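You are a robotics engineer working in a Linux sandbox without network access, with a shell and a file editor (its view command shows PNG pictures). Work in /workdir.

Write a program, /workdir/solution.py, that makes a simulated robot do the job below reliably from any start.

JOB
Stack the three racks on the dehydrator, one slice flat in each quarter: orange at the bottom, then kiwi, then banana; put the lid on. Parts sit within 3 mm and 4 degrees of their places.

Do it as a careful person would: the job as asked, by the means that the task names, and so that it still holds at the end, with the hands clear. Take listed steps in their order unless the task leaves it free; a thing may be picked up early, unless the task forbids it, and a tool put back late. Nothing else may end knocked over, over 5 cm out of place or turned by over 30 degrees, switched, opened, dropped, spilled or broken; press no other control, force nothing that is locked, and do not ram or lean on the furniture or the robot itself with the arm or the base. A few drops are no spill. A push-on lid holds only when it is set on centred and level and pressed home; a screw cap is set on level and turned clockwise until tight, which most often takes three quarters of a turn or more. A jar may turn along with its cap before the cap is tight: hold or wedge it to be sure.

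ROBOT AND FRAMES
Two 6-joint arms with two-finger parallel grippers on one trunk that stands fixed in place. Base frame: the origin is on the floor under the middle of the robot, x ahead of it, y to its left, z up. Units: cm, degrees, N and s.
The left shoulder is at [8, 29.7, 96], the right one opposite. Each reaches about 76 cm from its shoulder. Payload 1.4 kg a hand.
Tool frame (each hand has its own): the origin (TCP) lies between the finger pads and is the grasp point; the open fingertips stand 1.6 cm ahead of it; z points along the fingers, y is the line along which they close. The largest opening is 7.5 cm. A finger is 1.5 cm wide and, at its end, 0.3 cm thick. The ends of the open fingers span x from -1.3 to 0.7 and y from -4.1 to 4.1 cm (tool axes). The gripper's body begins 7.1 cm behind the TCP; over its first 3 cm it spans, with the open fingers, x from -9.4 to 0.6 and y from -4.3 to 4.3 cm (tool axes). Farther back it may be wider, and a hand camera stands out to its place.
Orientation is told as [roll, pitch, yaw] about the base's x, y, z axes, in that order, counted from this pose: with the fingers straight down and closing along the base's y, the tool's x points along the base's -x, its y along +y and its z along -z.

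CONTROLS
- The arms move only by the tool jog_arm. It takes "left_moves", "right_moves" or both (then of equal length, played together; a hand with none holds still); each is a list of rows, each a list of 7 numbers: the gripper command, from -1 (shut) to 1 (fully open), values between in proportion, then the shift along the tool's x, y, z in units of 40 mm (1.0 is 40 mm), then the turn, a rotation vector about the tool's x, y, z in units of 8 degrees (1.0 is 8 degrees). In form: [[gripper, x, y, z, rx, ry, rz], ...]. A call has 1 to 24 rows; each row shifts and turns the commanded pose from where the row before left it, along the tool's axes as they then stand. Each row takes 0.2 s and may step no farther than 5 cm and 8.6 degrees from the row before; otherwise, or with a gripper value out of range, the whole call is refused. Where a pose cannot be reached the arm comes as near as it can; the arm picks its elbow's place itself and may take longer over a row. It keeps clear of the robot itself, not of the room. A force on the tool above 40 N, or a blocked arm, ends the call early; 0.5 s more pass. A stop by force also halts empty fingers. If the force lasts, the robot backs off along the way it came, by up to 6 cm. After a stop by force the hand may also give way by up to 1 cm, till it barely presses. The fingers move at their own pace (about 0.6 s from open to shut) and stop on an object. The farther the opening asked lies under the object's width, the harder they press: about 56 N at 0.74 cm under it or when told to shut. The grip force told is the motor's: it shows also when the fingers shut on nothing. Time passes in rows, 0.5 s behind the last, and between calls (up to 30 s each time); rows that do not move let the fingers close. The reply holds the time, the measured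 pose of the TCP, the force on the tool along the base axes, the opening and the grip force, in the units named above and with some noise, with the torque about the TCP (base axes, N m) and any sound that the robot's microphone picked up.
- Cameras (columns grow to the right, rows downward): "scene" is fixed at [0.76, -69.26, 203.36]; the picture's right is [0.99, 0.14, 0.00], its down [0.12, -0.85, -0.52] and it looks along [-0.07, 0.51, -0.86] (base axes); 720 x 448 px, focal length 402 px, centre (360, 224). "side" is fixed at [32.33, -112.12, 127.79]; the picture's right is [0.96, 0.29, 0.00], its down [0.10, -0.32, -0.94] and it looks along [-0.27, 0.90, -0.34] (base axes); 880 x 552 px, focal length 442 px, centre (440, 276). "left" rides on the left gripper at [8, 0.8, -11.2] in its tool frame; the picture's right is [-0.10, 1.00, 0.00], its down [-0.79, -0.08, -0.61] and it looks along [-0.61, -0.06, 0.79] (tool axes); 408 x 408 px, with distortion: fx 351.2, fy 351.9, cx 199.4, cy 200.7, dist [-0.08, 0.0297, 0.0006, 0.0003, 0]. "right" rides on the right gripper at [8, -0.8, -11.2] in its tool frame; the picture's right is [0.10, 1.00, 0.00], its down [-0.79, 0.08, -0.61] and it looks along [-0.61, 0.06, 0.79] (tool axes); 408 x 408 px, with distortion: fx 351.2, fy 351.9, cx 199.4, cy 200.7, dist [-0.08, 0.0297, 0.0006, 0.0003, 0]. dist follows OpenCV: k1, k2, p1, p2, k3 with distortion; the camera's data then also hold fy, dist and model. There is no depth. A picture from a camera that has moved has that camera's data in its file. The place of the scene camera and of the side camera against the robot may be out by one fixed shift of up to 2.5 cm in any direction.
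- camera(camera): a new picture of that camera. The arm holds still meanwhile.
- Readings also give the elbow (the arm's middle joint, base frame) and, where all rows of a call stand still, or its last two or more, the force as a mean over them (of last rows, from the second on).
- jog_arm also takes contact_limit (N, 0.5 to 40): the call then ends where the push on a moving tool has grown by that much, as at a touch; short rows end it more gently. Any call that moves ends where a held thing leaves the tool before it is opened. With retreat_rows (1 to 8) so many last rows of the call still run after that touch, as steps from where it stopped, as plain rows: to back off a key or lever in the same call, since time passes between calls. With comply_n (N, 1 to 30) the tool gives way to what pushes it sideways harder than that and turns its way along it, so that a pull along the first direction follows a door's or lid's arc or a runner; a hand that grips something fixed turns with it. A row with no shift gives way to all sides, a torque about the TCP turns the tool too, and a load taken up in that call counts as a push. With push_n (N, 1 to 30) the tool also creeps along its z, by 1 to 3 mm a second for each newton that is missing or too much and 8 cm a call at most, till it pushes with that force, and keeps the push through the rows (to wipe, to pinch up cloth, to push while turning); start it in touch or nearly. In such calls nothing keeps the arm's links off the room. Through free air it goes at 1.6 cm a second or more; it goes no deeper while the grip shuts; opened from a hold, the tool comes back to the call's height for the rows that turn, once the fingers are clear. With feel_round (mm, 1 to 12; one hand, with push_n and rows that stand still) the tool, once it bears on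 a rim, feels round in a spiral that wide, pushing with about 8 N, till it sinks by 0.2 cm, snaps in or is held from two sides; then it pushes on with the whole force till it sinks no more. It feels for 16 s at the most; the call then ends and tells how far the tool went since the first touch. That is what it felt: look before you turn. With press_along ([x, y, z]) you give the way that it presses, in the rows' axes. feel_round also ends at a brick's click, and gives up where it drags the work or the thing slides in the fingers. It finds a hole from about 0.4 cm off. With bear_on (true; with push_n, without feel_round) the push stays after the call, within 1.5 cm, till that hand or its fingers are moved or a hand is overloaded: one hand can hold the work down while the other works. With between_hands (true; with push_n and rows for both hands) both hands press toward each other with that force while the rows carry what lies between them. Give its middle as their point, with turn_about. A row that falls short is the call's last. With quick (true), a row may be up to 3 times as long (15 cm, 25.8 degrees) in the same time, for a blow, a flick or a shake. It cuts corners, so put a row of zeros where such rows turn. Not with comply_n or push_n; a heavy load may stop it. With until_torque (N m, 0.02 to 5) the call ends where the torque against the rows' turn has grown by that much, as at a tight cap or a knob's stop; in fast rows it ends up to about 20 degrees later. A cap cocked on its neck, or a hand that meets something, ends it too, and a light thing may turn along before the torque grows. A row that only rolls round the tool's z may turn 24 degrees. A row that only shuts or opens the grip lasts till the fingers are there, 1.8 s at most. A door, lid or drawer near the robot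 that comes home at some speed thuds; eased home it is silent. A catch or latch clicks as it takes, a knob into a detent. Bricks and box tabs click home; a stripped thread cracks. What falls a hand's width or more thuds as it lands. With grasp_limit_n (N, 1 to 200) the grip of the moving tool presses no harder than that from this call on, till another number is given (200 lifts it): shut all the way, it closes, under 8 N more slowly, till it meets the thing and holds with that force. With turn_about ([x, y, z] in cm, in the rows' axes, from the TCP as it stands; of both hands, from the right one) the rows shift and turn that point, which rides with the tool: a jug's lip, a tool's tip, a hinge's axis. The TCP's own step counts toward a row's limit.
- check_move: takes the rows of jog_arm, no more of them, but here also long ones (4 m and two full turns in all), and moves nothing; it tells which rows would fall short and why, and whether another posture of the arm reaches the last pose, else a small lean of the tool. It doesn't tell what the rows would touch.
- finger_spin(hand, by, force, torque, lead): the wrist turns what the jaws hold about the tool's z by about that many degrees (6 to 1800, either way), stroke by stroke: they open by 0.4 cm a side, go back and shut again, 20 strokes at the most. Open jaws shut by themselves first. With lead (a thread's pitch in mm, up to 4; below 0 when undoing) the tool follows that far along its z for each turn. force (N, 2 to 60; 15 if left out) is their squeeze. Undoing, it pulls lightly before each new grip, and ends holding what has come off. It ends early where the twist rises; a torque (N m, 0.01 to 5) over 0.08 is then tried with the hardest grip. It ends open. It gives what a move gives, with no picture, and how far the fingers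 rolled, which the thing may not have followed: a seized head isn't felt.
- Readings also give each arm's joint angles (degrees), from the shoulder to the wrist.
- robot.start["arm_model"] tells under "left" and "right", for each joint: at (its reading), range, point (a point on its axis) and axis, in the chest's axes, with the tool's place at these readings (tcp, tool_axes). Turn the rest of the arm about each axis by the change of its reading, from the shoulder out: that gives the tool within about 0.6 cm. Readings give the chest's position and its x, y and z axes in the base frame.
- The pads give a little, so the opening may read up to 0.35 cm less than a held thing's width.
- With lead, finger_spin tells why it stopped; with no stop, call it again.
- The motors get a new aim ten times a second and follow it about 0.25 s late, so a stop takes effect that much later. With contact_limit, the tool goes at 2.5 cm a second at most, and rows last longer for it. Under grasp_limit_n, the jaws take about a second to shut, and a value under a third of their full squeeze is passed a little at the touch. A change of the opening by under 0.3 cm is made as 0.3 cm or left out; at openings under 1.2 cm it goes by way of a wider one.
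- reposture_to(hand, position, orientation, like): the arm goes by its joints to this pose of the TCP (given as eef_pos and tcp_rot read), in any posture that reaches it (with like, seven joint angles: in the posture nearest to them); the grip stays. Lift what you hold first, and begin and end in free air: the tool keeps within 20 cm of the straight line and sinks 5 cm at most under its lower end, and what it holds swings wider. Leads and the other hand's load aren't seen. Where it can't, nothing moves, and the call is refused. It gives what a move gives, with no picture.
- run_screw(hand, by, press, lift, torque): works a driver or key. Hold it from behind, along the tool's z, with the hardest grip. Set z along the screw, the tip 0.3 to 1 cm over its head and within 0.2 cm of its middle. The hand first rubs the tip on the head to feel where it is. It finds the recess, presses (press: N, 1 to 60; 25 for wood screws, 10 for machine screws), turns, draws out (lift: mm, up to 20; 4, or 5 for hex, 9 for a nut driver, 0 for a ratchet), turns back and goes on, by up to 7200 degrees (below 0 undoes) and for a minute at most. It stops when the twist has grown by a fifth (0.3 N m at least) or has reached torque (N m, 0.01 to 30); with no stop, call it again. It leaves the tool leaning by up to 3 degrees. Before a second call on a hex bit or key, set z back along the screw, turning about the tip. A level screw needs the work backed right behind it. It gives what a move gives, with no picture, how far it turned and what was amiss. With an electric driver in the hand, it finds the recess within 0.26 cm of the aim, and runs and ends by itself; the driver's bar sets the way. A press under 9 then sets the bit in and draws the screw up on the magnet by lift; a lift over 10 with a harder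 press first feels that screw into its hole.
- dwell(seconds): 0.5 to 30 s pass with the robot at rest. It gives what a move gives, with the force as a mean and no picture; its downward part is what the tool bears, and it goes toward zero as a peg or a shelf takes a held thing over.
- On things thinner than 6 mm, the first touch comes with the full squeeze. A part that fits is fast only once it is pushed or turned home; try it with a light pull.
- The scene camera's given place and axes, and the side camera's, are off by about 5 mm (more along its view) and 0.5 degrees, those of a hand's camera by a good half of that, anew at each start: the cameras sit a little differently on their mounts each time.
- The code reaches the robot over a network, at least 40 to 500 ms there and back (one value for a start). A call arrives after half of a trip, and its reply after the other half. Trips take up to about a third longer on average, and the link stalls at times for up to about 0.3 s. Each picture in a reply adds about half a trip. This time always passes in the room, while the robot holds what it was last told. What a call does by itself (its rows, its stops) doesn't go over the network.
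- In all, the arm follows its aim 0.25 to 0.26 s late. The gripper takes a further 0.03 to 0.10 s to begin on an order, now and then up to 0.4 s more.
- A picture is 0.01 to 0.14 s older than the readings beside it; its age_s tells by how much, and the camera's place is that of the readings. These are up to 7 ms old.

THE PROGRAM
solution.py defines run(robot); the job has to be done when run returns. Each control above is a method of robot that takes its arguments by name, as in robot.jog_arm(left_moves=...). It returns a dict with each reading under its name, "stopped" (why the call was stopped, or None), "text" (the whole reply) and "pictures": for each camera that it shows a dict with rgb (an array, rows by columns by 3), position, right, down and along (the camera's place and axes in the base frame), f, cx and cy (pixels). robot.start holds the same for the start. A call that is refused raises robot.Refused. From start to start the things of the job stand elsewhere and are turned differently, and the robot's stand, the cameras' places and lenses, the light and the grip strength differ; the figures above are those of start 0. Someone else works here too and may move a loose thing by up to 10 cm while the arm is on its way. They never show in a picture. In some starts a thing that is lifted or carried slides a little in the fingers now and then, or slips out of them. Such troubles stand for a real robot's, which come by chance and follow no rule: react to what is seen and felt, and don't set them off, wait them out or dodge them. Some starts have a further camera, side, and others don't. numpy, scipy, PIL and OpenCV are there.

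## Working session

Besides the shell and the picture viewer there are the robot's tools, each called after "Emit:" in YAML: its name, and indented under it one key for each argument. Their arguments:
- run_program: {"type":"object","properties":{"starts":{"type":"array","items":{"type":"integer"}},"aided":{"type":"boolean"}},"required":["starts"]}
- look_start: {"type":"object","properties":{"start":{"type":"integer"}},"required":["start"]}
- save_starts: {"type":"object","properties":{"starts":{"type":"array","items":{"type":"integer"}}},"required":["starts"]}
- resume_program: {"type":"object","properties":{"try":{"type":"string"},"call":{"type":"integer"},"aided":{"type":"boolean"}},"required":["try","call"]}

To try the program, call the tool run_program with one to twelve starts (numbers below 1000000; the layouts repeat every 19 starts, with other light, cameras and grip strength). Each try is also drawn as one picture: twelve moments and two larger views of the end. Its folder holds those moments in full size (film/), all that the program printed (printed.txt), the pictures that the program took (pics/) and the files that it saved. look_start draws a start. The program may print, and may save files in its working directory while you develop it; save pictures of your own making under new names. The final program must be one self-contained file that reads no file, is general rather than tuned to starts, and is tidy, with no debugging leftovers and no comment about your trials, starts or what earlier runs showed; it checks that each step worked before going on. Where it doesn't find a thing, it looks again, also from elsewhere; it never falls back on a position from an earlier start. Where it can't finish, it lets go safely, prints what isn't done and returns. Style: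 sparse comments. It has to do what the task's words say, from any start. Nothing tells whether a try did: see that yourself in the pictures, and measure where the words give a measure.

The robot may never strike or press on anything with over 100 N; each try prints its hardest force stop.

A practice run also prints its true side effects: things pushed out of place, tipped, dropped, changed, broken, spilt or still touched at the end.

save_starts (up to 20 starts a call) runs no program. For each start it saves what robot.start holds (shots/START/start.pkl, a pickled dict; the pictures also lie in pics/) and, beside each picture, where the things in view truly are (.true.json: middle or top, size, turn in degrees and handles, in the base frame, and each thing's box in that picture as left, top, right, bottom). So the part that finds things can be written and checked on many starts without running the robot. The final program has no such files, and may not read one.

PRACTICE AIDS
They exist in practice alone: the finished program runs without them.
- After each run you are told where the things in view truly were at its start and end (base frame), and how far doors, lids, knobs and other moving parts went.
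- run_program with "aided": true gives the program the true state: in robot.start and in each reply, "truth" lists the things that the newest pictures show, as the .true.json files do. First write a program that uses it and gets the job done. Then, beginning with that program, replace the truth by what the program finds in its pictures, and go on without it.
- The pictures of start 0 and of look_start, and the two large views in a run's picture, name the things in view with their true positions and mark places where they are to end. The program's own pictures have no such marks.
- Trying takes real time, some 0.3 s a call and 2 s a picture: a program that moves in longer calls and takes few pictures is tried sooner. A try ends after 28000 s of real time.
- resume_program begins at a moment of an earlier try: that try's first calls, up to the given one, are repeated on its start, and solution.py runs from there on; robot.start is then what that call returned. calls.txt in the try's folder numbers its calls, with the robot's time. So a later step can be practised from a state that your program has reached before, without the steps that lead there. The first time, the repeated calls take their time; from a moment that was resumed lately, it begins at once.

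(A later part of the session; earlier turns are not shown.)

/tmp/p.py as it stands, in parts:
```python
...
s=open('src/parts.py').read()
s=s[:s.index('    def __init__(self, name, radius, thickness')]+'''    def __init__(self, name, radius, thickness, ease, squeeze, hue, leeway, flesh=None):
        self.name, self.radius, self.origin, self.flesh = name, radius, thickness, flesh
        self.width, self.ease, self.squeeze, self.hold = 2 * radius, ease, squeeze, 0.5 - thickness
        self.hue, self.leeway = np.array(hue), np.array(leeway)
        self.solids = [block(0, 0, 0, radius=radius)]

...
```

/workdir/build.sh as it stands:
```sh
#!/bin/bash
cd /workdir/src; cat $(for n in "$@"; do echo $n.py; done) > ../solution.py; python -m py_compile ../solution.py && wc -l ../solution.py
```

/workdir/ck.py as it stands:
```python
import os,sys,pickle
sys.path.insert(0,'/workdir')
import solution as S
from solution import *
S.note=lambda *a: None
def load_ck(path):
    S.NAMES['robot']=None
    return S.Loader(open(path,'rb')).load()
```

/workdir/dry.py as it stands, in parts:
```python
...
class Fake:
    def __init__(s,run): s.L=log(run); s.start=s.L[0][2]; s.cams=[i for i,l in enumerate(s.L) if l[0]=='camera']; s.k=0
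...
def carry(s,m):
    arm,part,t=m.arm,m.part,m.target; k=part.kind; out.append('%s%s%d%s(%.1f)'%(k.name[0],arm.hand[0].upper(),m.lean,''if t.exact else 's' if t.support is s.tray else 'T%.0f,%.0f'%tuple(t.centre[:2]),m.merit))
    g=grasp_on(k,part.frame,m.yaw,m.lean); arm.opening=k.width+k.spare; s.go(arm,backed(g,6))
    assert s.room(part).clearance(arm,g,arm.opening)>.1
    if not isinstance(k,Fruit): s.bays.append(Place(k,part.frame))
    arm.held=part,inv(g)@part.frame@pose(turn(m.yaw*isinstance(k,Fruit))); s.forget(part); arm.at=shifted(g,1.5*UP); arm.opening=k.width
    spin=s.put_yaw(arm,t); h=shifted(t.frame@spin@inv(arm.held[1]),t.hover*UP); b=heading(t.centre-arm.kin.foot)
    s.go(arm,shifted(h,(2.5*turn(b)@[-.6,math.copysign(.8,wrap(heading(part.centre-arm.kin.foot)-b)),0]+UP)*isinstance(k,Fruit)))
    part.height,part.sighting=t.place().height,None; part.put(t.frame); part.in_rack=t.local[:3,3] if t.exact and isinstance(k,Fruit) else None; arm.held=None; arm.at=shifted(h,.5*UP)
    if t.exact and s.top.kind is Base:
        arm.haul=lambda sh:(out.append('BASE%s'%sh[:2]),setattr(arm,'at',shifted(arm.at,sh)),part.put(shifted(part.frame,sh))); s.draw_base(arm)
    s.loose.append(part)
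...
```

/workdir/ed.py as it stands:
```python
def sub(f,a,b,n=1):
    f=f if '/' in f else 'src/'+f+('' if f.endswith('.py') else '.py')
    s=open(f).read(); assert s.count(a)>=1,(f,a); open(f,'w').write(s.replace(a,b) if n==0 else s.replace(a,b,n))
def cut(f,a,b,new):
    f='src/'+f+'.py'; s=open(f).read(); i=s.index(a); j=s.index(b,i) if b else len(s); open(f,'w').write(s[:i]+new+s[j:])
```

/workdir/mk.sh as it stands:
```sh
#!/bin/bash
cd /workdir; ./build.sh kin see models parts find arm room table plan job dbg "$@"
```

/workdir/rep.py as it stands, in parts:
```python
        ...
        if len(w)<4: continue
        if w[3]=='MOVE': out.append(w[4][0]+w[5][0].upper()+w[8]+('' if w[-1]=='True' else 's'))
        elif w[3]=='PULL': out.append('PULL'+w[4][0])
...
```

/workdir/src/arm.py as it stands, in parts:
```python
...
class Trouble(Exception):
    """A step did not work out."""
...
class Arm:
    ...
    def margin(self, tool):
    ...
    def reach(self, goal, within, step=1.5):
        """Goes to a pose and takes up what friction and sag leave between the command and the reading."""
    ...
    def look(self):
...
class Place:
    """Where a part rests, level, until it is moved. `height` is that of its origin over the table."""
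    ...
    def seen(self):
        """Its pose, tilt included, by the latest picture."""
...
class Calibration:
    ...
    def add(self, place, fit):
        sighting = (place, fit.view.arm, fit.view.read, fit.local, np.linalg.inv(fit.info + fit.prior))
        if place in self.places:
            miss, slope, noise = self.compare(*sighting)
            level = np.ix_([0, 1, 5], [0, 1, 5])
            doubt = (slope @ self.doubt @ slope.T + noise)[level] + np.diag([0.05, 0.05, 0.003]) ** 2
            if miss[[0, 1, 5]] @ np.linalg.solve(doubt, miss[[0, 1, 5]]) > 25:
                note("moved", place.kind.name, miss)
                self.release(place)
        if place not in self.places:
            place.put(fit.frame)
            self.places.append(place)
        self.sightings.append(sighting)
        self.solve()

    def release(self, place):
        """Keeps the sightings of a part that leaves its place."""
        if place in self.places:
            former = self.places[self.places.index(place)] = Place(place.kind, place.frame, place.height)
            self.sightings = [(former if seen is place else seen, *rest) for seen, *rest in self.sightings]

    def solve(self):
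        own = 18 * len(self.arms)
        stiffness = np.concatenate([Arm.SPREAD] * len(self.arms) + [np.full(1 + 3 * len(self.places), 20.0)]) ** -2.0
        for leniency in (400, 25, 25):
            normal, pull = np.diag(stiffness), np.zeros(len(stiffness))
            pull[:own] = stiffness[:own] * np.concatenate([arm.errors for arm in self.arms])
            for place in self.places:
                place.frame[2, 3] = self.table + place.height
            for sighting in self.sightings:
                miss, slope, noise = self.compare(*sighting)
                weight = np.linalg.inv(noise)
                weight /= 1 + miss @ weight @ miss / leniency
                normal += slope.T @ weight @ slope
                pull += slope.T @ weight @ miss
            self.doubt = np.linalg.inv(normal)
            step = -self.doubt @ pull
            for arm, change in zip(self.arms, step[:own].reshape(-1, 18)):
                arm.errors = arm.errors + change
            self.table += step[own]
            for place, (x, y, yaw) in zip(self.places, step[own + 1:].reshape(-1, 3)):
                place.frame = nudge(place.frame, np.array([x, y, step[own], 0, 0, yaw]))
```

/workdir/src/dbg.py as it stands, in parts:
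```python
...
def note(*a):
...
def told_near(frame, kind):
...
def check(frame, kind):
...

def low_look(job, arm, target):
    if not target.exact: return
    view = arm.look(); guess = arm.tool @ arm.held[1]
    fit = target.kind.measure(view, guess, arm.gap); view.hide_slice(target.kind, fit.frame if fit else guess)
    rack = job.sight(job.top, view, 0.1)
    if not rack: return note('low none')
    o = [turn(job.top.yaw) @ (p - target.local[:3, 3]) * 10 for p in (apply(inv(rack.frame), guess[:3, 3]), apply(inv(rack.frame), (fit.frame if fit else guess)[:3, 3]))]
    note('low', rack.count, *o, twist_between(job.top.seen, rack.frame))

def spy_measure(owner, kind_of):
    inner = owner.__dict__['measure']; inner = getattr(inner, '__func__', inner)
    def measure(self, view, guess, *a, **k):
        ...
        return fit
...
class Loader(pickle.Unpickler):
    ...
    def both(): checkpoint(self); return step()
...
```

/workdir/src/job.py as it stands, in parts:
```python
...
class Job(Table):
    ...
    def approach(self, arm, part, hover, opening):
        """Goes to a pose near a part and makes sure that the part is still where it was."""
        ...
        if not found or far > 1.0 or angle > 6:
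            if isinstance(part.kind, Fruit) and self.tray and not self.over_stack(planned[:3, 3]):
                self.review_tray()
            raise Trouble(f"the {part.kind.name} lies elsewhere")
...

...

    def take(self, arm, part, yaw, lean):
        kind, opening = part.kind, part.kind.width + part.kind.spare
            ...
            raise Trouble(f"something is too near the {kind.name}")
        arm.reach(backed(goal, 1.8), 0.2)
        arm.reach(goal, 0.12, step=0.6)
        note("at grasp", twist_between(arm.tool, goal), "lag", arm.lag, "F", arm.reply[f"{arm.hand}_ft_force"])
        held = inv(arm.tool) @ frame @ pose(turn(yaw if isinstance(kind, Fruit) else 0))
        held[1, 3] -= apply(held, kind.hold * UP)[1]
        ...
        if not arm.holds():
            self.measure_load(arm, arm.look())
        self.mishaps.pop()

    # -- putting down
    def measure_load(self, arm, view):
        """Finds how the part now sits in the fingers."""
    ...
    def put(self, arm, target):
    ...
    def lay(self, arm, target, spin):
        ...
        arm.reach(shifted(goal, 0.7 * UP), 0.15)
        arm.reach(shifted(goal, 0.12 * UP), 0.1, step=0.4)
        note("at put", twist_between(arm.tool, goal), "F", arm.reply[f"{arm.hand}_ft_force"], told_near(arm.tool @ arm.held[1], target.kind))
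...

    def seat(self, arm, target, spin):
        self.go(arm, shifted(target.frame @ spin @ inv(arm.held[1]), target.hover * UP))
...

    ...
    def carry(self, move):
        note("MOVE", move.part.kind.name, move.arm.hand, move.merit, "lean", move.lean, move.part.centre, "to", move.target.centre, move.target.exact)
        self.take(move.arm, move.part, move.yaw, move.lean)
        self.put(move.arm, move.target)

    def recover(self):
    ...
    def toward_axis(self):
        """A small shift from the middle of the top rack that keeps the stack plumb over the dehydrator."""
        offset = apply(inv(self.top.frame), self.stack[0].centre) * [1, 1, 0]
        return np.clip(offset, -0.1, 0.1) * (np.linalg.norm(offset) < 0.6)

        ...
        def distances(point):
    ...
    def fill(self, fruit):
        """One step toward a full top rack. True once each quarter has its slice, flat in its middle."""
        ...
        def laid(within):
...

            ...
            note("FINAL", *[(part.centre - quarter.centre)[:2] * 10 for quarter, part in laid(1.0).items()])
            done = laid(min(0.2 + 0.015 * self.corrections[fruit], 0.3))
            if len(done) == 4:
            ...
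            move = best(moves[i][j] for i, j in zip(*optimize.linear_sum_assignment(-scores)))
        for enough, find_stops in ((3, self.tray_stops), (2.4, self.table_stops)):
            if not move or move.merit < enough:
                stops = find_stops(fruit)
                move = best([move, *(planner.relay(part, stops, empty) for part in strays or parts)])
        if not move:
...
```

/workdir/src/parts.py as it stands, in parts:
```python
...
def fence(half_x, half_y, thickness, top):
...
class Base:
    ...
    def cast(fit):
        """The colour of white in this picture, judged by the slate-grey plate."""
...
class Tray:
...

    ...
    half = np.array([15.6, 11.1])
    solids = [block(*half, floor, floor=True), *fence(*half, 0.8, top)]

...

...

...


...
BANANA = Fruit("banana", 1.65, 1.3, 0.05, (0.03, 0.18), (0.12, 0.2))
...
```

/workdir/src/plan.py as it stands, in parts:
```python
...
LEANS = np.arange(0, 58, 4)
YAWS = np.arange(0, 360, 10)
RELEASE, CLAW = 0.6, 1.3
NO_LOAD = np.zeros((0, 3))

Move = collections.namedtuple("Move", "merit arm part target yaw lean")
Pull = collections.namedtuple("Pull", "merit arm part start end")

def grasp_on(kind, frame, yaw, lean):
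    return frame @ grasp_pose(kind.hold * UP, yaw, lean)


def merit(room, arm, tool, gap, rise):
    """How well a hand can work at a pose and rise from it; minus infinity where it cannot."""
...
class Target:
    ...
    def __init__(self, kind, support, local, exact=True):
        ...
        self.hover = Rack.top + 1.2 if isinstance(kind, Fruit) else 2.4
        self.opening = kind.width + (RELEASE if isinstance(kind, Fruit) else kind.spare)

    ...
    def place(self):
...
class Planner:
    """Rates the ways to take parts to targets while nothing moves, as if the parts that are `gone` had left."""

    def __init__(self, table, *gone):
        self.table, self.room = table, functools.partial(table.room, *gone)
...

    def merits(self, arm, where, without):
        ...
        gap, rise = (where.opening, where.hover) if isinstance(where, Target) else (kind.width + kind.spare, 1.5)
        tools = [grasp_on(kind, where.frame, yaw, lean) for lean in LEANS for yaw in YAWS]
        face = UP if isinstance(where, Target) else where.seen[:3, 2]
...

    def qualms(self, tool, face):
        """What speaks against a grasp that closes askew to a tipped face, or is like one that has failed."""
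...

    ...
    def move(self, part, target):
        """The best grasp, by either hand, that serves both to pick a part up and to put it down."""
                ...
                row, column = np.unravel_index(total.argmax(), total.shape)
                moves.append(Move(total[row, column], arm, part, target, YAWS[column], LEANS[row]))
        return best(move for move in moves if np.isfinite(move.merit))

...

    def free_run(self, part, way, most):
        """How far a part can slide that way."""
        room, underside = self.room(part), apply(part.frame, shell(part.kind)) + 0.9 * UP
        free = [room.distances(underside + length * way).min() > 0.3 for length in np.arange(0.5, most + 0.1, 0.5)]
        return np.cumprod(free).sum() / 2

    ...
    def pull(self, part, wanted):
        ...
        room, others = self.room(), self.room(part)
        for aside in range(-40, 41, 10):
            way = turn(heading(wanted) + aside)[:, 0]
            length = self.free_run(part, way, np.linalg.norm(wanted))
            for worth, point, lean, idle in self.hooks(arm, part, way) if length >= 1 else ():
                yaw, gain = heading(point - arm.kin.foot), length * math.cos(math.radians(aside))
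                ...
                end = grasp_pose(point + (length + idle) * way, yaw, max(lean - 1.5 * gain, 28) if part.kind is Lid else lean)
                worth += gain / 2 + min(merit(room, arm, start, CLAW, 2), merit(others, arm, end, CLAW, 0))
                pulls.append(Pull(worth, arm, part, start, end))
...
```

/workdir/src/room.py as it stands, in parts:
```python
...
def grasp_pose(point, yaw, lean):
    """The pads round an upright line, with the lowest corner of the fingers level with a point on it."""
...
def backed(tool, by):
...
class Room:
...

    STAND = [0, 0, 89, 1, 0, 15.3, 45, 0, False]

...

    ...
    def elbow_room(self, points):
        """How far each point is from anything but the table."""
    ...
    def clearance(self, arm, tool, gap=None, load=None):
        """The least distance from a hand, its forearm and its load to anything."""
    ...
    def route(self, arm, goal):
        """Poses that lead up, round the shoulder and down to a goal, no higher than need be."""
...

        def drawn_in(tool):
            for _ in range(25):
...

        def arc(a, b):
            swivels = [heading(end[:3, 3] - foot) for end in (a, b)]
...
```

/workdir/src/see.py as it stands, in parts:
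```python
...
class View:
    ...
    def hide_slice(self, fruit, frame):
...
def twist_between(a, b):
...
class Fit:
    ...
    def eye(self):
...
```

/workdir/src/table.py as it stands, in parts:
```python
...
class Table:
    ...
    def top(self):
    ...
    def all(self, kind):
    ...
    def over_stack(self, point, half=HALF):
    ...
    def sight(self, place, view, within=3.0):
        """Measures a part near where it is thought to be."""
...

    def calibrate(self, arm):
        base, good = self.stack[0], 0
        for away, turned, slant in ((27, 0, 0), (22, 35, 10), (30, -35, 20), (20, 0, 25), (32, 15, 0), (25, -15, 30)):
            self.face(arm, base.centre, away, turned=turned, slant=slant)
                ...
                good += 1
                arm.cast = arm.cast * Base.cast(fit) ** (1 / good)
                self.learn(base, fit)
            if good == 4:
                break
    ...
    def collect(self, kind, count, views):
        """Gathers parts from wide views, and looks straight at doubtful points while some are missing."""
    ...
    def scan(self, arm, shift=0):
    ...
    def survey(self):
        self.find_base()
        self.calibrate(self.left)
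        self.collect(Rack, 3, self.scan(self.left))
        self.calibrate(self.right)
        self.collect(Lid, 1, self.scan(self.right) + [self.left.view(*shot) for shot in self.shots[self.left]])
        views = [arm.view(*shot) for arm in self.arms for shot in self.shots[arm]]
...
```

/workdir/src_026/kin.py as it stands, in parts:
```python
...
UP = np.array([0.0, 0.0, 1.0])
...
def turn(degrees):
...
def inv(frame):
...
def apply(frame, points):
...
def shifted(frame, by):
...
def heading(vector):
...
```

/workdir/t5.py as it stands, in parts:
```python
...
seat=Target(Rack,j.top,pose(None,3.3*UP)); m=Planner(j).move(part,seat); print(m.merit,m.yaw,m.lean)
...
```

```bash
cd /workdir && rm -rf src_027 && cp -r src src_027 && cat > e1.py <<'E'
from ed import *
# 1 review only after a real move
sub('job','''            if isinstance(part.kind, Fruit) and self.tray and not self.over_stack(planned[:3, 3]):
''','''            if (not found or far > 2.2) and isinstance(part.kind, Fruit) and self.tray and not self.over_stack(planned[:3, 3]):
''')
# 2 link between the arms
cut('arm','''                note("moved", place.kind.name, miss)''','    def solve(self):','''                note("moved", place.kind.name, miss)
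                # What the other arm has seen of it since may belong to either place.
                ends = [k + 1 for k, earlier in enumerate(self.sightings) if earlier[:2] == sighting[:2]]
                self.release(place, max(ends, default=0))
                self.release(place)
        if place not in self.places:
            place.put(fit.frame)
            self.places.append(place)
        self.sightings.append(sighting)
        self.solve()

    def release(self, place, end=None):
        """Keeps the sightings of a part that leaves its place."""
        former = Place(place.kind, place.frame, place.height)
        self.sightings[:end] = [(former if seen is place else seen, *rest) for seen, *rest in self.sightings[:end]]
        self.places = list(dict.fromkeys(sighting[0] for sighting in self.sightings))

    def ties_arms(self, place):
        """Whether one arm has seen a part in the same place before and after the other."""
        return len(list(itertools.groupby(arm for seen, arm, *_ in self.sightings if seen is place))) > 2

''')
sub('table','''    def calibrate(self, arm):
        base, good = self.stack[0], 0
''','''    def calibrate(self, arm, count):
        base, good = self.stack[0], 0
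''')
sub('table','Base.cast(fit) ** (1 / good)','Base.cast(fit) ** (count / 4 / good)')
sub('table','if good == 4:','if good == count:')
sub('table','''        self.calibrate(self.left)
        self.collect(Rack, 3, self.scan(self.left))
        self.calibrate(self.right)
''','''        for arm, count in zip(itertools.cycle(self.arms), (4, 4, 1, 2, 2, 2, 2)):
            if not self.calibration.ties_arms(self.top):
                self.calibrate(arm, count)
        self.collect(Rack, 3, self.scan(self.left))
''')
# 3 stand
sub('room','15.3, 45','16.5, 45')
# 4 route
cut('room','        def drawn_in(tool):','        def arc(a, b):','''        def drawn_in(tool, veer=0):
            for _ in range(25):
                if arm.margin(tool) >= reach:
                    break
                tool = shifted(tool, turn(heading(tool[:3, 3] - foot) + veer) @ [-0.7, 0, 0])
            return tool

        def climb(end, height):
            rise = max(height - end[2, 3], 0)
            straight = [shifted(end, UP * by) for by in np.linspace(0, rise, math.ceil(rise / 2) + 1)]
            if all(arm.margin(tool) >= reach for tool in straight):
                return straight
            return max(([drawn_in(tool, veer) for tool in straight] for veer in (0, 45, -45)),
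                       key=lambda tools: round(min(2, *(self.clearance(arm, tool) for tool in tools)), 1))

''')
sub('job','''            self.measure_load(arm, arm.look())
        self.mishaps.pop()
''','''            self.measure_load(arm, arm.look())
''')
sub('job','''        self.take(move.arm, move.part, move.yaw, move.lean)
        self.put(move.arm, move.target)
''','''        self.take(move)
        self.put(move.arm, move.target)
        self.mishaps.pop()
''')
sub('plan','def free_run(self, part, way, most):','def free_run(self, part, way, most, margin=0.3):')
sub('plan','room.distances(underside + length * way).min() > 0.3 for','room.elbow_room(underside + length * way).min() > margin for')
sub('plan','''        for aside in range(-40, 41, 10):
            way = turn(heading(wanted) + aside)[:, 0]
            length = self.free_run(part, way, np.linalg.norm(wanted))
''','''        for aside, margin in itertools.product(range(-40, 41, 10), (0.3, 1.8)):
            way = turn(heading(wanted) + aside)[:, 0]
            length = self.free_run(part, way, np.linalg.norm(wanted), margin)
''')
sub('plan','worth += gain / 2 + min(','worth += margin + gain / 2 + min(')
# 5 snug grasp
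sub('plan','''Move = collections.namedtuple("Move", "merit arm part target yaw lean")''','''Move = collections.namedtuple("Move", "merit arm part target yaw lean cramped")''')
sub('plan','''def grasp_on(kind, frame, yaw, lean):
    return frame @ grasp_pose(kind.hold * UP, yaw, lean)
''','''def grasp_on(kind, frame, yaw, lean, cramped=False):
    """A slice that lies cramped is taken by its upper edge, over the rim of the tray."""
    return frame @ grasp_pose((-0.45 if cramped else kind.hold) * UP, yaw, lean)


def opening_for(kind, cramped):
    return kind.width + (0.6 if cramped else kind.spare)
''')
sub('plan','RELEASE, CLAW = 0.6, 1.3','CLAW = 1.3')
sub('plan','self.opening = kind.width + (RELEASE if isinstance(kind, Fruit) else kind.spare)','self.opening = opening_for(kind, isinstance(kind, Fruit))')
cut('plan','    def __init__(self, table, *gone):','    def qualms','''    def __init__(self, table, *gone, cramped=False):
        self.table, self.room, self.cramped = table, functools.partial(table.room, *gone), cramped
        self.merits = functools.lru_cache(maxsize=None)(self.merits)

    def merits(self, arm, where, without):
        """For each lean and yaw, how well a part can be taken from its place or put down at a target."""
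        cramped = self.cramped and isinstance(where, Place)
        if isinstance(where, Target):
            gap, rise, face = where.opening, where.hover, UP
        else:
            gap, rise, face = opening_for(where.kind, cramped), 1.5, where.seen[:3, 2]
        tools = [grasp_on(where.kind, where.frame, yaw, lean, cramped) for lean in LEANS for yaw in YAWS]
        room, whole = self.room(without, cramped and self.table.tray), self.room(without)
        worths = np.array([merit(room, arm, tool, gap, rise) for tool in tools])
        for k in np.flatnonzero(np.isfinite(worths)):
            worths[k] += (cramped and 6 * min(whole.clearance(arm, tools[k], gap, NO_LOAD), 0.5)) - self.qualms(tools[k], face)
        return worths.reshape(len(LEANS), -1)

''')
sub('plan','YAWS[column], LEANS[row]))','YAWS[column], LEANS[row], self.cramped))')
cut('job','    def take(self, arm, part, yaw, lean):','        arm.reach(backed(goal, 1.8)','''    def take(self, move):
        arm, part, kind, opening = move.arm, move.part, move.part.kind, opening_for(move.part.kind, move.cramped)
        grasp = grasp_on(kind, np.eye(4), move.yaw, move.lean, move.cramped)
        self.approach(arm, part, backed(part.frame @ grasp, 6), opening)
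        frame = part.likely
        goal = frame @ grasp
        self.mishaps.append(goal)
        note("seen", kind.name, twist_between(part.frame, part.seen), check(part.seen, kind))
        if self.room(part, move.cramped and self.tray).clearance(arm, part.frame @ grasp, opening) < 0.1:
            raise Trouble(f"something is too near the {kind.name}")
''')
sub('job','turn(yaw if isinstance(kind, Fruit) else 0)','turn(move.yaw if isinstance(kind, Fruit) else 0)')
sub('job','''        for enough, find_stops in ((3, self.tray_stops), (2.4, self.table_stops)):
            if not move or move.merit < enough:
                stops = find_stops(fruit)
''','''        for enough, find_stops, planner in ((3, self.tray_stops, planner), (2.4, self.table_stops, planner),
                                            (-5, self.tray_stops, Planner(self, cramped=True))):
            if not move or move.merit < enough:
                stops = find_stops(fruit)
''')
sub('job','move.target.centre, move.target.exact)','move.target.centre, "cramped" * move.cramped, move.target.exact)')
sub('parts','*fence(*half, 0.8, top)','*fence(*half, 0.7, top)')
# 6 closed loop
cut('job','        arm.reach(shifted(goal, 0.12 * UP), 0.1, step=0.4)','    def seat(','''        arm.reach(shifted(goal, 0.15 * UP), 0.1, step=0.4)
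        for _ in range(2 if target.exact else 0):
            miss = self.sight_over(arm, target)
            if not 0.08 < np.linalg.norm(miss) < 0.7:
                break
            goal = shifted(goal, (arm.tool - goal)[:3, 3] * [1, 1, 0] - miss)
            arm.reach(shifted(goal, 0.15 * UP), 0.06)
        note("at put", twist_between(arm.tool, goal), "F", arm.reply[f"{arm.hand}_ft_force"], told_near(arm.tool @ arm.held[1], target.kind))

    def sight_over(self, arm, target):
        """How far a held slice is to the side of its place, if one picture shows both."""
        view = arm.look()
        self.measure_load(arm, view)
        held = arm.tool @ arm.held[1]
        view.hide_slice(target.kind, held)
        rack = self.sight(self.top, view, 0)
        note("low", rack and rack.count, rack and (held - rack.frame @ target.local)[:3, 3] * 10)
        return (held - rack.frame @ target.local)[:3, 3] * [1, 1, 0] if rack else np.zeros(3)

''')
cut('dbg','def low_look','def spy_measure','')
# 7 axis
sub('job','''        offset = apply(inv(self.top.frame), self.stack[0].centre) * [1, 1, 0]
''','''        lowest = next((place for place in self.stack if place.sighting), self.top)
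        offset = apply(inv(self.top.frame), lowest.centre) * [1, 1, 0]
''')
sub('job','laid(min(0.2 + 0.015 * self.corrections[fruit], 0.3))','laid(min(0.18 + 0.015 * self.corrections[fruit], 0.3))')
sub('./dry.py','grasp_on(k,part.frame,m.yaw,m.lean); arm.opening=k.width+k.spare','grasp_on(k,part.frame,m.yaw,m.lean,m.cramped); arm.opening=opening_for(k,m.cramped)')
sub('./dry.py','s.room(part).clearance','s.room(part,m.cramped and s.tray).clearance')
sub('./rep.py',"('' if w[-1]=='True' else 's')","('' if w[-1]=='True' else 's')+'C'*('cramped' in w)")
E
python3 e1.py && ./mk.sh && python3 lint.py && python3 t5.py | tail -1 && cat > t7.py <<'E'
from ck import *
import time
for f in ('runs/027_start17/ck664.pkl','runs/027_start4/ck367.pkl'):
    j=load_ck(f); t0=time.time()
    def carry(s,m):
        g=grasp_on(m.part.kind,m.part.frame,m.yaw,m.lean,m.cramped)
        print(m.merit,m.arm.hand,m.yaw,m.lean,m.cramped,m.part.centre,m.target.centre,s.tray.yaw,s.room(m.part).clearance(m.arm,g,opening_for(BANANA,m.cramped)),apply(inv(s.tray.frame),m.part.centre),len(s.room().route(m.arm,backed(g,6)))); raise Trouble('x')
    Job.carry=carry
    try: j.fill(BANANA)
    except Trouble: print(time.time()-t0)
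E
python3 t7.py 2>&1 | tail
```

```text
2249 ../solution.py
undefined set()
attrs {('kind', 'astype')}
unused ['__getattr__', 'persistent_id', 'persistent_load']
18
6.0171276992130505 left 320 28 True [ 39.48 -17.17  75.95] [45.91  5.4  75.95] 80.37414239452501 0.29515032029631366 [-12.83   8.54   1.8 ] 45
4.787502288818359
6.718695544951518 left 220 48 False [21.4  -9.24 75.9 ] [27.6  -9.22 75.91] 58.648077334806615 0.8821226646199337 [-11.18   7.11   1.8 ] 32
4.891709327697754
```

```bash
cd /workdir && cat > e2.py <<'E'
from ed import *
sub('plan','''def grasp_on(kind, frame, yaw, lean, cramped=False):
    """A slice that lies cramped is taken by its upper edge, over the rim of the tray."""
    return frame @ grasp_pose((-0.45 if cramped else kind.hold) * UP, yaw, lean)
''','''def grasp_on(kind, frame, yaw, lean):
    return frame @ grasp_pose(kind.hold * UP, yaw, lean)
''')
sub('plan','where.frame, yaw, lean, cramped)','where.frame, yaw, lean)')
sub('job','move.yaw, move.lean, move.cramped)','move.yaw, move.lean)')
sub('job','''            raise Trouble(f"something is too near the {kind.name}")
''','''            raise Trouble(f"something is too near the {kind.name}")
        if self.room(part).clearance(arm, part.frame @ grasp, opening) < 0:
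            # Close to the rim of the tray, only the upper edge of a slice can be gripped.
            goal = shifted(goal, (-0.5 - kind.hold) * UP)
''')
sub('./dry.py','m.yaw,m.lean,m.cramped','m.yaw,m.lean')
sub('./t7.py','m.yaw,m.lean,m.cramped','m.yaw,m.lean')
E
python3 e2.py && echo "RESUME='/workdir/runs/027_start17/ck664.pkl'" > src/exp20.py && ./mk.sh exp20 && python3 t7.py 2>&1 | tail
```

```text
2252 ../solution.py
6.0171276992130505 left 320 32 True [ 39.48 -17.17  75.95] [45.91  5.4  75.95] 80.37414239452501 0.2646734868922943 [-12.83   8.54   1.8 ] 45
4.979913949966431
6.718695544951518 left 220 48 False [21.4  -9.24 75.9 ] [27.6  -9.22 75.91] 58.648077334806615 0.8821226646199337 [-11.18   7.11   1.8 ] 32
5.18833065032959
```

```bash
cd /workdir && ./mk.sh && python3 lint.py
```

```text
2251 ../solution.py
undefined set()
attrs {('kind', 'astype')}
unused ['__getattr__', 'persistent_id', 'persistent_load']
```

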